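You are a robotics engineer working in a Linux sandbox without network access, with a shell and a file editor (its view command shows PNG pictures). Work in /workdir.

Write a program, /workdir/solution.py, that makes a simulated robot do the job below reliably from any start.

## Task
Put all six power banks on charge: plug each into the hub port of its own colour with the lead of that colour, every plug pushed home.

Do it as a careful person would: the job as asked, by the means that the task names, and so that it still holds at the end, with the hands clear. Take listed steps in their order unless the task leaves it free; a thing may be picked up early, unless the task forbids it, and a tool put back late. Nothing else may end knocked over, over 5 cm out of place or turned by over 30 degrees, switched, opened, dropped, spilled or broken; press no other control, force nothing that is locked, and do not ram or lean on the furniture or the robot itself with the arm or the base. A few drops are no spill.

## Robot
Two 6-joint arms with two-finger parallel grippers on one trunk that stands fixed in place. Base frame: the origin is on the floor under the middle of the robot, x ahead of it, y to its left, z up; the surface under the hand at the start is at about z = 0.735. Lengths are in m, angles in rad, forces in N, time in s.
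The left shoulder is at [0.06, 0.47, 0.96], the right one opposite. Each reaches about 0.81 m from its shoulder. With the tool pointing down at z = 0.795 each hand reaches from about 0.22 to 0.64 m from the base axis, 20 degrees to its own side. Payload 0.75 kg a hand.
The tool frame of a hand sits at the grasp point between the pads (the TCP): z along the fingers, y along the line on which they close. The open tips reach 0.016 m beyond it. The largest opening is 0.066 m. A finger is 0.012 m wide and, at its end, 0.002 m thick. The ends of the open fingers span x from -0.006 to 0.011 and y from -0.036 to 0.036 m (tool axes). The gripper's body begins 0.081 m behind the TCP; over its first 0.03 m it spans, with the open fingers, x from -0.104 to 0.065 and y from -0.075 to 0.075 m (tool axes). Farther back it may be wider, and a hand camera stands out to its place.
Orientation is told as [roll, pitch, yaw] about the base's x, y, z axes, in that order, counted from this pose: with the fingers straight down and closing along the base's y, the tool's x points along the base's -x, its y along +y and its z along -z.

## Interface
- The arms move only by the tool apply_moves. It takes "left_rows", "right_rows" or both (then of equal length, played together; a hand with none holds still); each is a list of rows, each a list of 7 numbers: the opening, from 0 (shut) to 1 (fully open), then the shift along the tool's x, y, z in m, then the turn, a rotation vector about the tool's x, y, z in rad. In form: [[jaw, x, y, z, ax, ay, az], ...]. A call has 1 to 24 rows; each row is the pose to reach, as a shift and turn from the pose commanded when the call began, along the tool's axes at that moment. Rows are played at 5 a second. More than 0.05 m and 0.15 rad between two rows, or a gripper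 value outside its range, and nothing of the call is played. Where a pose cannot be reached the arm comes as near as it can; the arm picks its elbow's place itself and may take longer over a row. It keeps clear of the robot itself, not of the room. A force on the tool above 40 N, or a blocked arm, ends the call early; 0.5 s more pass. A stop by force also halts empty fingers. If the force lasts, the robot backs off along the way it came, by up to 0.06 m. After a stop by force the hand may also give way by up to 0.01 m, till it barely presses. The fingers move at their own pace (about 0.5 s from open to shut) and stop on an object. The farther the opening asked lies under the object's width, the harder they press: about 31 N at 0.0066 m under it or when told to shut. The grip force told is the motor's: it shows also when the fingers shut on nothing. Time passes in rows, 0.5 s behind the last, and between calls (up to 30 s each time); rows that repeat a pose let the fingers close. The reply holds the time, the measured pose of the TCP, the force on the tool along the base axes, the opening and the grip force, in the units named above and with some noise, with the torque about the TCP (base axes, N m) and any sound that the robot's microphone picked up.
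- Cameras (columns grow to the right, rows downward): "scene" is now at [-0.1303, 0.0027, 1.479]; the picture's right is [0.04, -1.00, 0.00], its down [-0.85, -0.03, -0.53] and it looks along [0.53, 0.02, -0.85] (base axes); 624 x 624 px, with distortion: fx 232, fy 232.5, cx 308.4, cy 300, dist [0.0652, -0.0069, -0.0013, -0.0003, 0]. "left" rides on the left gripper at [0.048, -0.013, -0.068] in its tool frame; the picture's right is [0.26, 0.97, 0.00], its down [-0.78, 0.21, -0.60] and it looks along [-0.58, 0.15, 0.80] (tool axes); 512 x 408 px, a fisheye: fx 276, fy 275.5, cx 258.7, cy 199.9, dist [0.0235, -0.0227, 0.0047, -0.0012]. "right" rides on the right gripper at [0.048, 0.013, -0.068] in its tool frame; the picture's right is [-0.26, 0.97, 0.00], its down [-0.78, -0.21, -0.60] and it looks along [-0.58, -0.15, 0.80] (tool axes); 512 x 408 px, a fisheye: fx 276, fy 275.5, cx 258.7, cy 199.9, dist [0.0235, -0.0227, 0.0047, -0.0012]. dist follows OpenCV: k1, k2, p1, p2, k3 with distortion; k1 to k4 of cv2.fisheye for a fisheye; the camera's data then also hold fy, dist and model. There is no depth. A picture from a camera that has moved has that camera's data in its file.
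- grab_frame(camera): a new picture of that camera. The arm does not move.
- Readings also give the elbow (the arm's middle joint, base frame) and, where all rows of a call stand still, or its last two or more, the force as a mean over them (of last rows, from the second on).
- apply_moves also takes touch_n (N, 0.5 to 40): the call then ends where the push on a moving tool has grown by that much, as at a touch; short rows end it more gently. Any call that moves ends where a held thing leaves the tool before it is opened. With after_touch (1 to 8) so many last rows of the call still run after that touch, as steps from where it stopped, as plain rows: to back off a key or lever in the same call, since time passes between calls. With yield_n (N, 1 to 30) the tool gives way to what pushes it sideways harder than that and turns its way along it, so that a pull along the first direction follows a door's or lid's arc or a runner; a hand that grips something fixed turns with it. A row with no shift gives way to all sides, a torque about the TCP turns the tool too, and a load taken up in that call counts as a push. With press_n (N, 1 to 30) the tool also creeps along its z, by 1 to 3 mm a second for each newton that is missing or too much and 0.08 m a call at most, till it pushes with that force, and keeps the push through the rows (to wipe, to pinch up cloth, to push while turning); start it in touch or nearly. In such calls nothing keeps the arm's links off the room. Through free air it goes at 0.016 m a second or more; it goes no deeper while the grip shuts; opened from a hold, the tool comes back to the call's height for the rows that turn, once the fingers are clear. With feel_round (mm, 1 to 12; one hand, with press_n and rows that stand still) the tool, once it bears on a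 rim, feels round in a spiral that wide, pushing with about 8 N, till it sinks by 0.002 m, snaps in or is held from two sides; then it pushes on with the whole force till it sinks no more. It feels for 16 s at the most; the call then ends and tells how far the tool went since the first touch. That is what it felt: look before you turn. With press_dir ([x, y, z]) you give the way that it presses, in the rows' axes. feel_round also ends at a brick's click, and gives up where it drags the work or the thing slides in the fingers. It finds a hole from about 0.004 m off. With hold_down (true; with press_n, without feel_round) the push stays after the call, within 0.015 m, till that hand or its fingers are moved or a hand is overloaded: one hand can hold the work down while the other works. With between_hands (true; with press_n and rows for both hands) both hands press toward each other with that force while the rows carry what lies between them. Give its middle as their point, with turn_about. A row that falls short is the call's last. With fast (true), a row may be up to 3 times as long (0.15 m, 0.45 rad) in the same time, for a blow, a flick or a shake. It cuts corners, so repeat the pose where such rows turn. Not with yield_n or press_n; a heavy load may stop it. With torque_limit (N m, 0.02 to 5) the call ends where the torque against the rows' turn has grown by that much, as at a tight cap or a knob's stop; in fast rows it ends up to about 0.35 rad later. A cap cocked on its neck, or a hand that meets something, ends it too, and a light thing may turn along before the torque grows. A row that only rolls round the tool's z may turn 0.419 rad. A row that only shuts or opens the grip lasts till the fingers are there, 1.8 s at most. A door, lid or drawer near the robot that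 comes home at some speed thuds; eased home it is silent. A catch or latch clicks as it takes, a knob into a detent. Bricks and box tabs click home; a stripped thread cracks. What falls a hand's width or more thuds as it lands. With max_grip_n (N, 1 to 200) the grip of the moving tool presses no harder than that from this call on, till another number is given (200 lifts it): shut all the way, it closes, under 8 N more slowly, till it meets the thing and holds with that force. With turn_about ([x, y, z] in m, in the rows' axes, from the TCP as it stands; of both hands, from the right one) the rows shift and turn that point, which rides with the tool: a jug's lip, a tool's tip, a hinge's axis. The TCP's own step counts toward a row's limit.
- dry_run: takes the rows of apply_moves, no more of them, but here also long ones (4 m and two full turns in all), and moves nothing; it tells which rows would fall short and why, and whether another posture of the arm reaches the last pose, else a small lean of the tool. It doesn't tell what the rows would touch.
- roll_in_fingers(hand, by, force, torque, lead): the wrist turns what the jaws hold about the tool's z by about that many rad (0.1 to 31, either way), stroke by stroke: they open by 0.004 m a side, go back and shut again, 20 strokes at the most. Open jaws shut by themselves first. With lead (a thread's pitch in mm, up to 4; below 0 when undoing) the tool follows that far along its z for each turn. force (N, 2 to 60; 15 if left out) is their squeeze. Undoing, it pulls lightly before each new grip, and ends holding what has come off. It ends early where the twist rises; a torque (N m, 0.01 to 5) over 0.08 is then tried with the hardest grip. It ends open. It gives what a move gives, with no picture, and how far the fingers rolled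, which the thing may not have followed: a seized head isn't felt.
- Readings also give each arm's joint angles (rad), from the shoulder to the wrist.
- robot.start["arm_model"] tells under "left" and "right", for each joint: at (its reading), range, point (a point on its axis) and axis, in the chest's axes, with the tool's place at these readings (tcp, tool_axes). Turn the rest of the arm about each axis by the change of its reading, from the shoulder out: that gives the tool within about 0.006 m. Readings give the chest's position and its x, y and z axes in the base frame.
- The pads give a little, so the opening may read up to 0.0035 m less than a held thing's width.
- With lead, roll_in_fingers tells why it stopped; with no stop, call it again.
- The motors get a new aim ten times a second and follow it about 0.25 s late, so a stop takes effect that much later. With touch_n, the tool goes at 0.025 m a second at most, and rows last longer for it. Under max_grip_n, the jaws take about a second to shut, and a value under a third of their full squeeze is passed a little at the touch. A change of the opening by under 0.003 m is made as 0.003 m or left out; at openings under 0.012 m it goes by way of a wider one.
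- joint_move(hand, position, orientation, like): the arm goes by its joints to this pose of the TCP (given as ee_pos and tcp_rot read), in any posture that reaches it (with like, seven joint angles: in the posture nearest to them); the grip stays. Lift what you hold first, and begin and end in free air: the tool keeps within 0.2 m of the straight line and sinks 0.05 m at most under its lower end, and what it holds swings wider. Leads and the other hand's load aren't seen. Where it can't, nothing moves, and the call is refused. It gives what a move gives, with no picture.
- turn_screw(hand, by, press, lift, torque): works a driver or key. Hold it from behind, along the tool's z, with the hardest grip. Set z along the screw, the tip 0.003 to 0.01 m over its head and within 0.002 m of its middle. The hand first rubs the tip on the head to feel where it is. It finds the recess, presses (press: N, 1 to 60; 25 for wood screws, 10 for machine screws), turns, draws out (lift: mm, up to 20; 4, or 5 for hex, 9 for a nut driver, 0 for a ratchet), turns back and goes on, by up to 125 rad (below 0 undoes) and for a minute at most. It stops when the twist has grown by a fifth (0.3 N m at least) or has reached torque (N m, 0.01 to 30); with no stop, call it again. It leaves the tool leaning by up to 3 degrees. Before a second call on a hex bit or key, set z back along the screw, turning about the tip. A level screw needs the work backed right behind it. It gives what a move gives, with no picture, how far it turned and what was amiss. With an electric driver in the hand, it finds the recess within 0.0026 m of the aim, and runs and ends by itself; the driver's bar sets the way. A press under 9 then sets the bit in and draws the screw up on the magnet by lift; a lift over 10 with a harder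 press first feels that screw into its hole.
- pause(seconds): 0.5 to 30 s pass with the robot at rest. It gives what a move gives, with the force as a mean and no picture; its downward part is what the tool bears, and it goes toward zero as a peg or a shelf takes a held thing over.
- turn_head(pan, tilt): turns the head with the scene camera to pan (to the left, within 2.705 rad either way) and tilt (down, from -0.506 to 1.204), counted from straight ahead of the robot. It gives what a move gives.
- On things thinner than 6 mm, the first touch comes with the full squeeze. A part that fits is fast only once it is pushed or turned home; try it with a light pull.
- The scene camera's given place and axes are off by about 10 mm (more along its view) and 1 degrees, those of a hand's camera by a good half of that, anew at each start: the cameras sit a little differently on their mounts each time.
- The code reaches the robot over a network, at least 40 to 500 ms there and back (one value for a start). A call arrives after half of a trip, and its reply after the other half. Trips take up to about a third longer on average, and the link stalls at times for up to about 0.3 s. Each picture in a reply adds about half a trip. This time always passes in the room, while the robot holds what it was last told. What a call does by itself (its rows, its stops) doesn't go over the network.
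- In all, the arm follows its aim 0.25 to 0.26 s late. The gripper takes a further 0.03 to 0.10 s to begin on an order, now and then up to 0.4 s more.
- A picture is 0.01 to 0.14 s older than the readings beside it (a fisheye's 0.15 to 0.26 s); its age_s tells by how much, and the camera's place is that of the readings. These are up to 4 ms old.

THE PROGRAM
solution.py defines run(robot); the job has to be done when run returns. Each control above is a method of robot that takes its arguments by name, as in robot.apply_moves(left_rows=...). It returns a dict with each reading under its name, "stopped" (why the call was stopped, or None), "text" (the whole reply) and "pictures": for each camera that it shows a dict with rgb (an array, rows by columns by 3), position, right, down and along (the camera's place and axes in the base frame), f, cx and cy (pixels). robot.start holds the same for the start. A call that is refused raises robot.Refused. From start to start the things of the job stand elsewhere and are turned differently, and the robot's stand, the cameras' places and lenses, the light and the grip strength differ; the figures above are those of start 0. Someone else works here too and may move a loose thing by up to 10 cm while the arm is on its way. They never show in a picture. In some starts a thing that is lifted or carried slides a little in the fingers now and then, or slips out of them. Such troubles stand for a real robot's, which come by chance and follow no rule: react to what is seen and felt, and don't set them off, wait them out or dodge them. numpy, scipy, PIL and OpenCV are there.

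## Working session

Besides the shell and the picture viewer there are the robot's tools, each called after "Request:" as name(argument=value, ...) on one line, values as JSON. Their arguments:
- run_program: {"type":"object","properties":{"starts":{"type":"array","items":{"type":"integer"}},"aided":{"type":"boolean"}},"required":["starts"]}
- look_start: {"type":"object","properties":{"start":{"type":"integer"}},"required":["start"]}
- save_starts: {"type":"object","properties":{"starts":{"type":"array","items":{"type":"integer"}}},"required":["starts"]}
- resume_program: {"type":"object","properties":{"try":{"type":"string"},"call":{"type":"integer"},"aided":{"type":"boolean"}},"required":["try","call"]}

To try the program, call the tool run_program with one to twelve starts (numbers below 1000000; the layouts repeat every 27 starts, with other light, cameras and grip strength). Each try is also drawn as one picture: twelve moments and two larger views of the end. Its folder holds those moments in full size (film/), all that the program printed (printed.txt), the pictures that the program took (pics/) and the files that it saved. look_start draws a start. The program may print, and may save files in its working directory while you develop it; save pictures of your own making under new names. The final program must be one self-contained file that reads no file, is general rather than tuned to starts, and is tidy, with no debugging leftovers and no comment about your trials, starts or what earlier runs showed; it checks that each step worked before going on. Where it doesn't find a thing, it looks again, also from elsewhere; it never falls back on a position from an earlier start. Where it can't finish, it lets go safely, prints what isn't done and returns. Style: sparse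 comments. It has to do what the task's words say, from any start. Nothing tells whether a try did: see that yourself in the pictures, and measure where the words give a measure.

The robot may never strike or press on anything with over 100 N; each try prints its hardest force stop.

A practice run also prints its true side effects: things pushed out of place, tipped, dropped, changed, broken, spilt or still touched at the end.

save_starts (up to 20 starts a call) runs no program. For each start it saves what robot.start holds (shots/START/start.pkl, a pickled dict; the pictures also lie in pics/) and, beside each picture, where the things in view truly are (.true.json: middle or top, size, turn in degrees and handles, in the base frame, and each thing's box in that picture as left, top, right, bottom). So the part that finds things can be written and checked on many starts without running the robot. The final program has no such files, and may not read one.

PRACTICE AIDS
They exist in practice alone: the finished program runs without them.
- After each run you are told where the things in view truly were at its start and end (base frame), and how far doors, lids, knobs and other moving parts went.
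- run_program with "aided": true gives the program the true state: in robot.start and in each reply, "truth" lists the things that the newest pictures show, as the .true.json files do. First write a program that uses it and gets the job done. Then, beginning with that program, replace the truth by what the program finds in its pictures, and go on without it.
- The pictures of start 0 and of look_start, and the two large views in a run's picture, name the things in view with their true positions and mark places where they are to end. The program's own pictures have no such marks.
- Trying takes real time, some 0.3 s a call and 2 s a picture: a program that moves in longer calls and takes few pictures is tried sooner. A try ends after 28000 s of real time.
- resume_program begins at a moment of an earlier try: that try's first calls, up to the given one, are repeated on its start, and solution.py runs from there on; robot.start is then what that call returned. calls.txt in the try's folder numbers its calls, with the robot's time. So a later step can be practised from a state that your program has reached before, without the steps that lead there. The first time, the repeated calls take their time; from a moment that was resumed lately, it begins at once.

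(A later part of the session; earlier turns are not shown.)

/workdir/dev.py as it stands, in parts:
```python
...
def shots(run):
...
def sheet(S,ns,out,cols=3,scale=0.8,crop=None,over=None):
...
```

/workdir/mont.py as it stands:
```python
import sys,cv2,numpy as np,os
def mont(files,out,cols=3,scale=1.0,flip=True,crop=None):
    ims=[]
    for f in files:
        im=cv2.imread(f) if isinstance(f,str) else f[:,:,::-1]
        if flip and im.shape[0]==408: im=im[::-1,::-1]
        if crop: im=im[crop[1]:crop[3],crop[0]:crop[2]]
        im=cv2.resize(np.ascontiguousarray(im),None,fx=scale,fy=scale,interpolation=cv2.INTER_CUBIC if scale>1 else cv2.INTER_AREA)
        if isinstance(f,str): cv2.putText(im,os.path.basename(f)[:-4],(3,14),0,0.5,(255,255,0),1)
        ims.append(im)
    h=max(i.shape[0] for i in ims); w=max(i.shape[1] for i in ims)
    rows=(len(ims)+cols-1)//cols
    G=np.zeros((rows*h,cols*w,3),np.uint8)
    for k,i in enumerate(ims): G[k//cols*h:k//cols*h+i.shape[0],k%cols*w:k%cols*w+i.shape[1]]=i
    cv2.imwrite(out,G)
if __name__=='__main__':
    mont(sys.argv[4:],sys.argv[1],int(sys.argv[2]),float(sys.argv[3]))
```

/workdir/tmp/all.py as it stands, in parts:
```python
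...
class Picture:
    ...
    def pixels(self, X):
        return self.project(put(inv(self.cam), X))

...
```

Request:
run_program(starts=[8,26,4,7])

```text
start 8: the program ran to its end; ended at 1157 s after 656 calls; force stops 0; side effects: none; picture: runs/030_start8/film.png
truly, at the start (base frame, m): short red lead middle [0.506, 0.41, 0.737]; wide red plug middle [0.59, 0.427, 0.739], turned -92.0 degrees; narrow red plug middle [0.589, 0.387, 0.739], turned -92.0 degrees; short yellow lead middle [0.301, 0.288, 0.737]; wide yellow plug middle [0.386, 0.28, 0.739], turned -109.0 degrees; narrow yellow plug middle [0.374, 0.242, 0.739], turned -109.0 degrees; short green lead middle [0.36, 0.484, 0.737]; wide green plug middle [0.442, 0.51, 0.739], turned -86.0 degrees; narrow green plug middle [0.445, 0.47, 0.739], turned -86.0 degrees; short blue lead middle [0.418, -0.318, 0.737]; wide blue plug middle [0.487, -0.268, 0.739], turned -68.0 degrees; narrow blue plug middle [0.503, -0.304, 0.739], turned -68.0 degrees; short pink lead middle [0.441, -0.422, 0.737]; wide pink plug middle [0.512, -0.374, 0.739], turned -70.0 degrees; narrow pink plug middle [0.526, -0.412, 0.739], turned -70.0 degrees; short white lead middle [0.388, -0.208, 0.737]
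truly, at the end (base frame, m): short red lead middle [0.418, 0.166, 0.764]; wide red plug middle [0.461, 0.199, 0.763], turned -89.0 degrees; narrow red plug middle [0.514, 0.172, 0.808], turned -87.0 degrees; short yellow lead middle [0.42, 0.108, 0.767]; wide yellow plug middle [0.464, 0.143, 0.763], turned -87.0 degrees; narrow yellow plug middle [0.517, 0.117, 0.808], turned -87.0 degrees; short green lead middle [0.423, 0.055, 0.764]; wide green plug middle [0.467, 0.087, 0.763], turned -87.0 degrees; narrow green plug middle [0.52, 0.061, 0.808], turned -87.0 degrees; short blue lead middle [0.437, 0.008, 0.8]; wide blue plug middle [0.469, 0.031, 0.763], turned -86.0 degrees; narrow blue plug middle [0.522, 0.005, 0.808], turned -87.0 degrees; short pink lead middle [0.431, -0.059, 0.764]; wide pink plug middle [0.472, -0.025, 0.763], turned -88.0 degrees; narrow pink plug middle [0.525, -0.05, 0.809], turned -87.0 degrees; short white lead middle [0.427, -0.118, 0.784]
 [-0.1 -0.3 -0.4]
[650]  seat s 84 0.94 p 65 0.96 [-0.2 -0.3  0. ] [ 0.  -0.1  0.2]
[652]  seat s 61 1.00 p 45 0.87 [-1.  -0.1  0.2] [-0.1  1.9 -0.1]
CHECKED 12 652
                                                                                                                                                                                                                                                                                                                                                                                                                                                                                                                                                                                                                                                                                                                                                                                                                                                                                                                                                                                                                                                                                                                                                                                                                                                                                       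                                                                                                                                                                                                                                                                                                                                                                                                                                                                                                                                                                                                                                                                                                                                                                                                                                                                                                                                                                                                                                                                                                     
RESULT 12 home; tries 19 missing

start 26: the program ran to its end; ended at 1866 s after 1154 calls; force stops 0; side effects: lead pink a on the floor; lead pink c on the floor; picture: runs/030_start26/film.png
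truly, at the start (base frame, m): short red lead middle [0.507, 0.416, 0.737]; wide red plug middle [0.591, 0.402, 0.739], turned -113.0 degrees; narrow red plug middle [0.576, 0.365, 0.739], turned -113.0 degrees; short yellow lead middle [0.337, 0.256, 0.737]; wide yellow plug middle [0.419, 0.279, 0.739], turned -88.0 degrees; narrow yellow plug middle [0.422, 0.239, 0.739], turned -88.0 degrees; short green lead middle [0.43, 0.313, 0.737]; wide green plug middle [0.512, 0.332, 0.739], turned -87.0 degrees; narrow green plug middle [0.515, 0.292, 0.739], turned -87.0 degrees; short blue lead middle [0.519, -0.311, 0.737]; wide blue plug middle [0.604, -0.302, 0.739], turned -98.0 degrees; narrow blue plug middle [0.599, -0.342, 0.739], turned -98.0 degrees; short pink lead middle [0.445, -0.415, 0.737]; wide pink plug middle [0.527, -0.388, 0.739], turned -86.0 degrees; narrow pink plug middle [0.53, -0.428, 0.739], turned -86.0 degrees; short white lead middle [0.302, -0.263, 0.737]
truly, at the end (base frame, m): short red lead middle [0.411, 0.155, 0.764]; wide red plug middle [0.461, 0.177, 0.763], turned -102.0 degrees; narrow red plug middle [0.506, 0.14, 0.808], turned -101.0 degrees; short yellow lead middle [0.398, 0.102, 0.764]; wide yellow plug middle [0.448, 0.122, 0.763], turned -100.0 degrees; narrow yellow plug middle [0.494, 0.085, 0.808], turned -101.0 degrees; short green lead middle [0.388, 0.061, 0.798]; wide green plug middle [0.438, 0.067, 0.763], turned -100.0 degrees; narrow green plug middle [0.484, 0.029, 0.808], turned -101.0 degrees; short blue lead middle [0.378, -0.001, 0.798]; wide blue plug middle [0.427, 0.012, 0.763], turned -101.0 degrees; narrow blue plug middle [0.473, -0.026, 0.809], turned -101.0 degrees; wide pink plug middle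 [0.274, -0.19, 0.009], turned -174.0 degrees; short white lead middle [0.35, -0.121, 0.783]; wide white plug middle [0.405, -0.098, 0.763], turned -101.0 degrees; narrow white plug middle [0.451, -0.135, 0.809], turned -101.0 degrees
t find the pink lead; trying again
[1121][1123][1125][1127][1129][1132][1135][1137][1140][1143][1146][1148][1150][1152]did not find the pink lead; trying again
                                                                                                                                                                                                                                                                                                                                                                                                                                                                                                                                                                                                                                                                                                                                                                                                                                                                                                                                                                                                                                                                                                                                                                                                                                                                                                                                                                                                                                                                                                                                                                                                                                                                                                                                                                                                                                                                                                                                                                                                                                                                                     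                                                                                                                                                                                                                                                                                                       
RESULT 10 home; tries 35 missing pW pN

start 4: the program ran to its end; ended at 644 s after 375 calls; force stops 3, the hardest at 46 N; side effects: none; picture: runs/030_start4/film.png
truly, at the start (base frame, m): short red lead middle [0.382, 0.292, 0.737]; wide red plug middle [0.452, 0.332, 0.739], turned -65.0 degrees; narrow red plug middle [0.47, 0.297, 0.739], turned -65.0 degrees; short yellow lead middle [0.235, 0.227, 0.737]; wide yellow plug middle [0.313, 0.261, 0.739], turned -80.0 degrees; narrow yellow plug middle [0.321, 0.222, 0.739], turned -80.0 degrees; short green lead middle [0.315, 0.46, 0.737]; wide green plug middle [0.398, 0.437, 0.739], turned -120.0 degrees; narrow green plug middle [0.379, 0.401, 0.739], turned -120.0 degrees; short blue lead middle [0.442, -0.258, 0.739]; wide blue plug middle [0.518, -0.249, 0.739], turned -100.0 degrees; narrow blue plug middle [0.511, -0.289, 0.739], turned -100.0 degrees; short pink lead middle [0.446, -0.459, 0.737]; wide pink plug middle [0.504, -0.396, 0.739], turned -56.0 degrees; narrow pink plug middle [0.527, -0.429, 0.739], turned -56.0 degrees; short white lead middle [0.311, -0.273, 0.737]
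truly, at the end (base frame, m): short red lead middle [0.194, 0.171, 0.739]; wide red plug middle [0.272, 0.15, 0.74], turned 66.0 degrees; narrow red plug middle [0.275, 0.164, 0.739], turned 66.0 degrees; short yellow lead middle [0.242, 0.039, 0.752]; wide yellow plug middle [0.318, 0.029, 0.745], turned 175.0 degrees; narrow yellow plug middle [0.329, 0.038, 0.741], turned -125.0 degrees; short green lead middle [0.315, 0.461, 0.737]; wide green plug middle [0.397, 0.44, 0.739], turned -123.0 degrees; narrow green plug middle [0.38, 0.401, 0.739], turned -118.0 degrees; short blue lead middle [0.442, -0.258, 0.739]; wide blue plug middle [0.518, -0.249, 0.739], turned -100.0 degrees; narrow blue plug middle [0.511, -0.289, 0.739], turned -100.0 degrees; short pink lead middle [0.446, -0.459, 0.737]; wide pink plug middle [0.504, -0.396, 0.739], turned -56.0 degrees; narrow pink plug middle [0.527, -0.429, 0.739], turned -56.0 degrees; short white lead middle [0.311, -0.273, 0.737]
 left 24 [-35. -78.] -17
[366]  tug shift 0,0 0.88 width 0.0 [ 8.3 -0.1  4.8] [-3.1 -0.6 -1.3]
missed the green cord; trying again
                                                                                                                                                                                                                                                                                                                                                                                                                                                                                                                                                                                                                                                                                                                                                                                                                                                                                                                                                                                                                                                                                                                                                                                                                                                                                                                  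                                                                                                                                                                                                                                                                                                                                                                                                                                                                                                                                                                                                                                                                                                                                                                                                                                                                                                                                                                                                                                                                          
RESULT 0 home; tries 25 missing rW rN yW yN gW gN bW bN pW pN wW wN

start 7: the program ran to its end; ended at 1580 s after 859 calls; force stops 0; side effects: none; picture: runs/030_start7/film.png
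truly, at the start (base frame, m): short red lead middle [0.412, 0.268, 0.737]; wide red plug middle [0.478, 0.313, 0.739], turned -58.0 degrees; narrow red plug middle [0.5, 0.279, 0.739], turned -58.0 degrees; short yellow lead middle [0.339, 0.163, 0.737]; wide yellow plug middle [0.394, 0.229, 0.739], turned -53.0 degrees; narrow yellow plug middle [0.419, 0.197, 0.739], turned -53.0 degrees; short green lead middle [0.495, 0.264, 0.74]; wide green plug middle [0.567, 0.291, 0.739], turned -71.0 degrees; narrow green plug middle [0.581, 0.253, 0.739], turned -71.0 degrees; short blue lead middle [0.5, -0.295, 0.737]; wide blue plug middle [0.584, -0.279, 0.739], turned -94.0 degrees; narrow blue plug middle [0.582, -0.319, 0.739], turned -94.0 degrees; short pink lead middle [0.47, -0.451, 0.737]; wide pink plug middle [0.553, -0.429, 0.739], turned -89.0 degrees; narrow pink plug middle [0.554, -0.469, 0.739], turned -89.0 degrees; short white lead middle [0.301, -0.346, 0.737]
truly, at the end (base frame, m): short red lead middle [0.337, 0.096, 0.774]; wide red plug middle [0.379, 0.106, 0.763], turned 93.0 degrees; narrow red plug middle [0.432, 0.081, 0.808], turned 90.0 degrees; short yellow lead middle [0.333, 0.039, 0.803]; wide yellow plug middle [0.381, 0.05, 0.763], turned 92.0 degrees; narrow yellow plug middle [0.434, 0.024, 0.809], turned 91.0 degrees; short green lead middle [0.334, -0.013, 0.789]; wide green plug middle [0.383, -0.006, 0.763], turned -88.0 degrees; narrow green plug middle [0.436, -0.032, 0.808], turned -88.0 degrees; short blue lead middle [0.334, -0.094, 0.787]; wide blue plug middle [0.386, -0.062, 0.763], turned -88.0 degrees; narrow blue plug middle [0.436, -0.088, 0.808], turned -86.0 degrees; short pink lead middle [0.345,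 -0.108, 0.779]; wide pink plug middle [0.388, -0.118, 0.763], turned 92.0 degrees; narrow pink plug middle [0.44, -0.143, 0.809], turned 92.0 degrees; short white lead middle [0.261, -0.274, 0.737]
12.6] [ 27.4   3.9 101.9]
FERRY white right 26 [ -50. -216.] -0
[844]  tug shift -7,4 0.96 width 1.3 [-1.5  0.1  9.4] [ 2.8  1.7 -1.9]
STEP wide white plug 855
                                                                                                                                                                                                                                                                                                                                                                                                                                                                                                                                                                                                                                                                                                                                                                                                                                                                                                                                                                                                                                                                                                                                                                                                                                                                                                                                                                                                                                                                                                                                                                                                                                                                                                                                                                                                                                                                                                                                                                                                                                                                                                                         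                                                                                                                                                                                                                                                                   
RESULT 10 home; tries 35 missing wW wN
```

```bash
cd /workdir; python3 summ.py 030
```

```text
== 030_start26
 L54T [41] FERRY red left 27 [-50 114] -0 0,-1 0.86 width 2.2 STEP rW
 L55T [59] rW c0.14 l 0.35: m1 n.82 o.63 al3 push<14.0,10.8>* seat(61,1.00,0.1) HOME rW
[103] rN c0.13 l 0.35: m1 n.79 o.77 SLID al3 push<14.0,7.9>* seat(46,0.92,0.5) HOME rN
 L54T [145] FERRY yellow left 27 [-50 8] -17 0,10 0.80 width 1.1 STEP yW
 L55T [161] yW c0.03 l 0.45: m.89 n.76 o.65 al2 push<9.5,10.4>* seat(55,0.93,-1.2) HOME yW
[202] yN c0.06 l 0.35: m1 n.79 o.77 al3 push<16.0,8.7>* seat(49,0.98,0.1) HOME yN
 L56T [245] FERRY green left 28 [-50 -48] -17 -1,8 0.79 width 1.8 STEP gW
 L53T [261] gW c0.06 l 0.35: m.99 n.81 o.73 al2 push<16.0,1.9>* seat(61,1.00,0.4) HOME gW
[307] gN c0.12 l 0.45: m1 n.66 o.57 SLID al3 push<14.0,7.3>* seat(39,0.78,0.2) HOME gN
 L54T [342] FERRY blue right 27 [-35 -89] -0 2,3 0.86 width 1.9 STEP bW
 L42T [358] FERRY blue right 29 [-35 -89] -0 -4,4 0.73 width 0.0 !! [360] missed the blue cord
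 L52F  L45F  L41T [373] FERRY blue right 29 [-35 -89] -0 -4,6 0.74 width 0.0 !! [375] missed the blue cord
 L52F  L52F  L42T [388] FERRY blue right 29 [-35 -89] -0 -2,-1 0.49 width 0.0 !! [391] missed the blue cord
 L42T [400] FERRY blue right 29 [-35 -89] -0 -1,3 0.79 width 0.0 !! [402] missed the blue cord
[411] bW c0.00 l 0.45: m.95 n.68 o.72 SLID al3 push<14.0,8.7>* seat(61,1.00,0.1) HOME bW
[449] bN c0.32 r 0.55: m.92 n.74 o.72 SLID al7 push<22.0,3.4> al2 push<18.0,8.5>* seat(44,0.92,0.4) HOME bN
 L54T [512] FERRY pink right 27 [ -35 -145] -0 0,4 0.91 width 0.0 !! [514] missed the pink cord
 L54T [524] FERRY pink right 27 [ -35 -145] -0 0,3 0.89 width 0.0 !! [526] missed the pink cord
 L53T [536] FERRY pink right 26 [ -35 -145] -0 1,4 0.85 width 2.6 STEP pW
 !! [621] did not find the pink lead
 !! [655] did not find the pink lead
 !! [689] did not find the pink lead
 !! [723] did not find the pink lead
 !! [757] did not find the pink lead
 !! [791] did not find the pink lead
 L55T [794] wW c0.49 r 0.25: m.91 n.74 o.66 al2 push<16.0,10.>* seat(61,0.91,-0.4) HOME wW
[836] wN c0.00 r 0.45: m.91 n.80 o.67 SLID al6 push<16.0,6.6>* seat(44,0.85,-0.4) HOME wN
 !! [914] did not find the pink lead
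 !! [948] did not find the pink lead
 !! [982] did not find the pink lead
 !! [1016] did not find the pink lead
 !! [1050] did not find the pink lead
 !! [1084] did not find the pink lead
 !! [1118] did not find the pink lead
 !! [1152] did not find the pink lead
RESULT 10 home; tries 35 missing pW pN
== 030_start4
 L54T [45] FERRY red left 33 [-50 129] 34 -7,-2 0.94 width 1.4 STEP rW
 L55T [61] FERRY red left 31 [-50 129] 34 -6,1 0.87 width 1.9 STEP rW
 L29F  L55T [81] FERRY red left 23 [-50 129] 34 -9,0 0.97 width 1.4 STEP rW
 L29F  L52F  L52F [103] FERRY red left 24 [-65 129] 52 SHORT ['stops so far: 1, the hardest at 40 N', 'stopped in row 4 (left !! [106] the left hand was stopped
 L49T [115] FERRY red left 31 [-35 129] -0 -7,-2 0.98 width 1.7 STEP rW
[132] rW c0.14 l 0.45: m.95 n.86 !! [136] something is in the way of the left hand
[142] rW c0.14 l 0.45: m.79 n.82 !! [146] something is in the way of the left hand
[160] TUG rW left 9 -1,2 0.99 width 1.9 STEP rW
[176] rW c0.65 l 0.12: m.86 n.89 !! [180] something is in the way of the left hand
[187] rW c0.65 l 0.12: m.86 n.83 !! [191] something is in the way of the left hand
[205] TUG rN left 9 0,-1 0.98 width 1.9 STEP rN
[228] TUG rW left 8 -5,0 0.98 width 2.2 STEP rW
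[247] rW c0.78 l 0.0 RELAY: m.87 n.86 !! [251] something is in the way of the left hand
[264] rW c0.81 l 0.0 RELAY: m.89 n.75 !! [268] something is in the way of the left hand
[279] rN c0.56 l 0.0 RELAY: m.72 n.69 !! [283] something is in the way of the left hand
 L53T [289] FERRY yellow left 18 [-35 -7] -0 SHORT ['stops so far: 2, the hardest at 46 N', 'stopped in row 5 (left !! [292] the left hand was stopped
 L55T [300] FERRY yellow left 17 [-35 23] -0 SHORT ['stops so far: 3, the hardest at 46 N', 'stopped in row 5 (left !! [303] the left hand was stopped
 L55T [311] FERRY yellow left 15 [-35 -7] -0 -5,1 0.98 width 1.9 STEP yW
 L28F  L17F  L17F  !! [332] could not follow the yellow cord
 L27F  L26F  L23F  !! [338] could not follow the yellow cord
 L22F  L14F  L27F  !! [344] could not follow the yellow cord
 L28F  L22F  L22F  !! [350] could not follow the yellow cord
 L27F  L26F  L24F  !! [356] could not follow the yellow cord
 L27F  L26F  L23F  !! [362] could not follow the yellow cord
 L56T [364] FERRY green left 24 [-35 -78] -17 0,0 0.88 width 0.0 !! [366] missed the green cord
RESULT 0 home; tries 25 missing rW rN yW yN gW gN bW bN pW pN wW wN
== 030_start7
 L55T  !! [49] NOTE green lies on red
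 L54T [51] FERRY green left 25 [ -65 -108] -0 -3,-7 0.90 width 2.0 STEP gW
 L54T [67] FERRY red left 25 [-50 114] 17 -4,5 0.83 width 1.8 STEP rW
 L16F  !! [81] could not follow the red cord
 L41T [83] FERRY red left 29 [-50 114] 17 -4,1 0.69 width 0.9 STEP rW
 L15F [100] rW c0.69 l 0.12: m1 n.95 o.96 al3 push<16.0,9.7>* seat(57,0.88,0.2) HOME rW
[144] rN c0.67 l 0.12: m1 n.98 o.96 al3 push<16.0,8.3>* seat(51,1.00,0.3) HOME rN
 L55T [188] FERRY yellow left 27 [-50 8] -17 -1,-2 0.99 width 2.0 STEP yW
 L56T [202] FERRY yellow right 26 [-50 8] -0 SHORT ["right hand out of reach, approached as far as the arm can: row !! [202] the right hand was stopped
 L52F  L52F  L54T [213] FERRY yellow left 29 [-50 8] -17 -17,-6 0.95 width 0.0 !! [216] missed the yellow cord
 L56T [225] FERRY yellow left 30 [-50 8] -0 -17,-13 0.69 width 0.0 !! [228] missed the yellow cord
 L54T [238] FERRY yellow left 29 [-50 8] -17 -25,-9 0.74 width 0.0 !! [241] missed the yellow cord
[250] yW c0.24 l 0.25: m.99 n.99 o.95 al2 push<16.0,10.8>* seat(65,1.00,0.3) HOME yW
[292] yN c0.00 l 0.45: m1 n.98 o.91 al2 push<16.0,10.8>* seat(48,1.00,0.6) HOME yN
 L55T [335] gW c0.22 r 0.35: m1 n.94 o.81 al4 push<16.0,8.7>* seat(63,1.00,0.5) HOME gW
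[372] gN c0.06 r 0.35: m1 n.93 o.91 al2 push<16.0,8.6>* seat(51,1.00,0.6) HOME gN
 L54T [406] FERRY blue right 33 [ -50 -104] -0 -9,1 0.90 width 2.2 STEP bW
 L55T [422] FERRY blue right 33 [ -50 -104] -0 -12,14 0.96 width 1.5 STEP bW
 L54T [437] FERRY blue right 27 [ -50 -104] -0 -9,15 0.94 width 1.1 STEP bW
 L54T [452] bW c0.00 r 0.45: m1 n.87 o.86 al3 push<16.0,11.5>* seat(62,1.00,0.3) HOME bW
[488] bN c0.00 r 0.45: m1 n.96 o.93 SLID al2 push<9.5,1.6>* seat(50,0.98,-0.3) HOME bN
 L54T [532] FERRY pink right 33 [ -50 -145] -0 -9,-3 0.84 width 2.6 STEP pW
 L53T [548] pW c0.66 r 0.12: m.95 n.96 o.88 SLID SLID SLID SLID SLID al5 push<16.0,9.1>* seat(62,0.95,-0.) HOME pW
[594] pN c0.01 r 0.45: m.91 n.83 o.80 al5 push<16.0,8.1>* seat(46,0.98,0.5) HOME pN
 L55T [640] wW c0.68 r 0.12: m.92 n.86 o.70 SLID SLID SLID al4 !! [667] could not make out the port
 !! [690] could not make out the hub's ports
 !! [704] could not make out the hub's ports
 !! [720] could not make out the hub's ports
 !! [736] could not make out the hub's ports
 !! [750] could not make out the hub's ports
 !! [764] could not make out the hub's ports
 !! [778] could not make out the hub's ports
 !! [792] could not make out the hub's ports
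 !! [806] could not make out the hub's ports
 !! [822] could not make out the hub's ports
 L19F  L52F  L52F [842] FERRY white right 26 [ -50 -216] -0 -7,4 0.96 width 1.3 STEP wW
RESULT 10 home; tries 35 missing wW wN
== 030_start8
 L54T [41] FERRY red left 27 [-50 129] -0 -1,-5 0.94 width 1.9 STEP rW
 L55T [56] rW c0.00 l 0.45: m.89 n.89 o.90 al3 push<12.0,9.4>* seat(54,0.92,-0.6) HOME rW
[97] rN c0.05 l 0.45: m1 n.91 o.97 al2 push<16.0,9.>* seat(42,0.88,0.6) HOME rN
 L54T [137] FERRY yellow left 27 [-50 8] -0 -2,2 0.69 width 1.4 STEP yW
 L54T [152] yW c0.00 l 0.45: m.89 n.79 o.81 al2 push<16.0,10.9>* seat(52,0.88,0.4) HOME yW
[194] yN c0.01 l 0.45: m1 n.98 o.85 al2 push<16.0,9.7>* seat(34,0.71,0.6) HOME yN
 L55T [235] FERRY green left 27 [-50 -48] -0 -2,-3 0.79 width 1.9 STEP gW
 L54T [250] gW c0.01 l 0.45: m.89 n.60 o.58 al6 push<16.0,11.5>* seat(50,0.85,0.1) HOME gW
[293] gN c0.08 l 0.55: m1 n.93 o.86 SLID al2 push<16.0,7.8>* seat(37,0.82,0.5) HOME gN
 L56T [325] FERRY blue right 28 [ -50 -104] -0 -4,-11 0.92 width 2.4 STEP bW
 L36F [341] bW c0.05 l 0.45: m.88 n.83 o.76 al5 push<18.0,9.6>* seat(48,0.81,0.4) HOME bW
[384] bN c0.80 r 0.65: m1 n.75 o.74 al4 push<14.0,10.>* seat(44,1.00,1.1) HOME bN
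 L55T [420] FERRY pink right 27 [ -50 -160] -0 -11,-3 0.99 width 0.0 !! [422] missed the pink cord
 L55T [432] FERRY pink right 29 [ -50 -160] -0 -11,-3 0.99 width 2.2 STEP pW
 L56T [449] FERRY pink right 28 [ -50 -160] -0 -3,12 0.99 width 2.2 STEP pW
 L56T [465] pW c0.00 r 0.45: m.97 n.93 o.76 al2 push<14.0,10.6>* seat(57,0.97,-0.) HOME pW
[503] pN c0.07 r 0.55: m.93 n.93 o.91 al3 push<16.0,8.7>* seat(37,0.86,0.7) HOME pN
 L57T [545] wW c0.01 r 0.45: m.90 n.82 o.68 al2 push<14.0,9.2>* seat(59,0.91,-0.5) HOME wW
[585] wN c0.00 r 0.45: m.91 n.84 o.79 al4 push<14.0,8.7>* seat(46,0.90,-0.) HOME wN
 seat(62,0.98,-0.4) seat(39,0.78,-0.1) seat(60,0.95,0.3) seat(45,0.90,0.8) seat(59,0.94,0.2) seat(39,0.78,0.6) seat(53,0.84,0.4) seat(37,0.77,0.4) seat(63,1.00,-0.) seat(50,1.00,0.5) seat(65,0.96,-0.2) seat(45,0.87,-1.) CHECKED 12 652
RESULT 12 home; tries 19 missing
```

```bash
cd /workdir; cat > t_line.py <<'E'
from dev import *
# python3 t_line.py RUN n n n ... | RUN all [from to]
S=shots(sys.argv[1])
if sys.argv[2]=='all':
    lo,hi=(int(a) for a in sys.argv[3:5]) if len(sys.argv)>3 else (0,1e9)
    ns=[n for n,d in S.items() if ('line' in d or d['tag']=='hover') and lo<=n<=hi]
else: ns=[int(a) for a in sys.argv[2:]]; ns=[min(S,key=lambda k:abs(k-n)) for n in ns]
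def over(d,p,im):
    if 'line' in d:
        for k,uv in enumerate(p.pixels(d['line'])):
            if k%2==0: cv2.circle(im,tuple(np.rint(uv).astype(int).tolist()),1,(0,0,0),-1)
    return im
sheet(S,ns[:16],'tmp/a.png',4,0.78,over=over)
E
python3 t_line.py 030_start4 all 0 135; grep -n "ferry cost\|lies \|SHORT" runs/030_start4/printed.txt | cut -c1-260 | head -24
```

```text
31:   lies [ 90.4 340.7   4. ] [ 0.   0.  28.4] 0.00 [109.1 305.3   4. ] [ 0.   0.  28.4] 0.00
32:  ferry cost 1.27 left 6 7 [-50. 129.   0.] [ 0.   0.  34.4] [ 21.4 -18.4  14. ] [  0.    0.  163.5]
43:   lies [-43.  111.2   4. ] [ 0.   0.  28.4] 0.12 [-18.6 106.9   4. ] [ 0.   0.  33.4] 0.12
44:  ferry cost 1.71 left 4 7 [-50. 129.   0.] [ 0.   0.  34.4] [ 23.9 -13.   11.6] [ 44.7  -6.3 158.4]
63:   lies [-27.5 125.3   4. ] [ 0.   0.  13.4] 0.22 [-30.2 102.4   4. ] [0.  0.  3.4] 0.36
64:  ferry cost 1.66 left -4 7 [-50. 129.   0.] [ 0.   0.  34.4] [ 16.4 -18.8  11.6] [ 42.   -9.7 148.9]
87:   lies [-24.9 103.4   4. ] [ 0.   0.  13.4] 0.34
88:  ferry cost 2.02 left -2 7 [-65. 129.   0.] [ 0.   0.  51.6] [ 11.4 -14.2  11.6] [ 36.8 -15.4 130.5]
90:[106]   SHORT ['stops so far: 1, the hardest at 40 N', 'stopped in row 4 (left hand): the force on the tool passed its limit at 40 N (the readings are from after the stop); the commanded pose is now the measured one']
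98:   lies [-25.1 102.4   4. ] [ 0.   0.  13.4] 0.31 [-94.8  82.1   4. ] [  -0.    -0.  -161.6] 0.00
99:  ferry cost 1.71 left 6 7 [-35. 129.   0.] [ 0.  0. -0.] [32.7 14.5 11.6] [ -46.7   -3.4 -165.6]
166:   lies [-43.2 257.2   4. ] [ 0.   0.  13.4] 0.00 [-34.2 218.3   4. ] [ 0.   0.  13.4] 0.00
167:  ferry cost 2.04 left -8 7 [-35.  -7.   0.] [ 0.  0. -0.] [33.3 28.1 11.6] [ -46.1   -4.3 -163.3]
169:[292]   SHORT ['stops so far: 2, the hardest at 46 N', 'stopped in row 5 (left hand): the force on the tool passed its limit at 46 N (the readings are from after the stop); the commanded pose is now the measured one']
177:   lies [-42.8 256.3   4. ] [ 0.   0.  13.4] 0.00 [-33.6 217.1   4. ] [ 0.   0.  13.4] 0.00
178:  ferry cost 2.28 left -10 7 [-35.  23.   0.] [ 0.  0. -0.] [40.9 28.5 13.3] [ -26.5   -0.6 -175.5]
180:[303]   SHORT ['stops so far: 3, the hardest at 46 N', 'stopped in row 5 (left hand): the force on the tool passed its limit at 42 N (the readings are from after the stop); the commanded pose is now the measured one']
188:   lies [-43.2 255.8   4. ] [ 0.   0.  13.4] 0.00 [-34.1 216.9   4. ] [ 0.   0.  13.4] 0.00
189:  ferry cost 2.24 left -12 7 [-35.  -7.   0.] [ 0.  0. -0.] [52.  27.5 13.3] [ 25.8  -1.7 170.5]
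212:   lies [-30.6  23.2   4. ] [ 0.   0.  -6.6] 0.00
227:   lies [-115.6   31.7    6. ] [  7.2 123.9 123.9] 0.00 [-15.3  27.    4. ] [0.  0.  3.4] 0.00
246:   lies [-88.7  24.4   4. ] [  0.    0.  -21.6] 0.00 [-17.4  28.4   4. ] [0.  0.  8.4] 0.00
262:   lies [-85.3  24.4   4. ] [  0.    0.  -21.6] 0.00 [-14.4  27.6   4. ] [0.  0.  3.4] 0.00
279:   lies [-86.9  24.4   4. ] [  0.    0.  -21.6] 0.00 [-11.5  28.8   4. ] [0.  0.  8.4] 0.00
```

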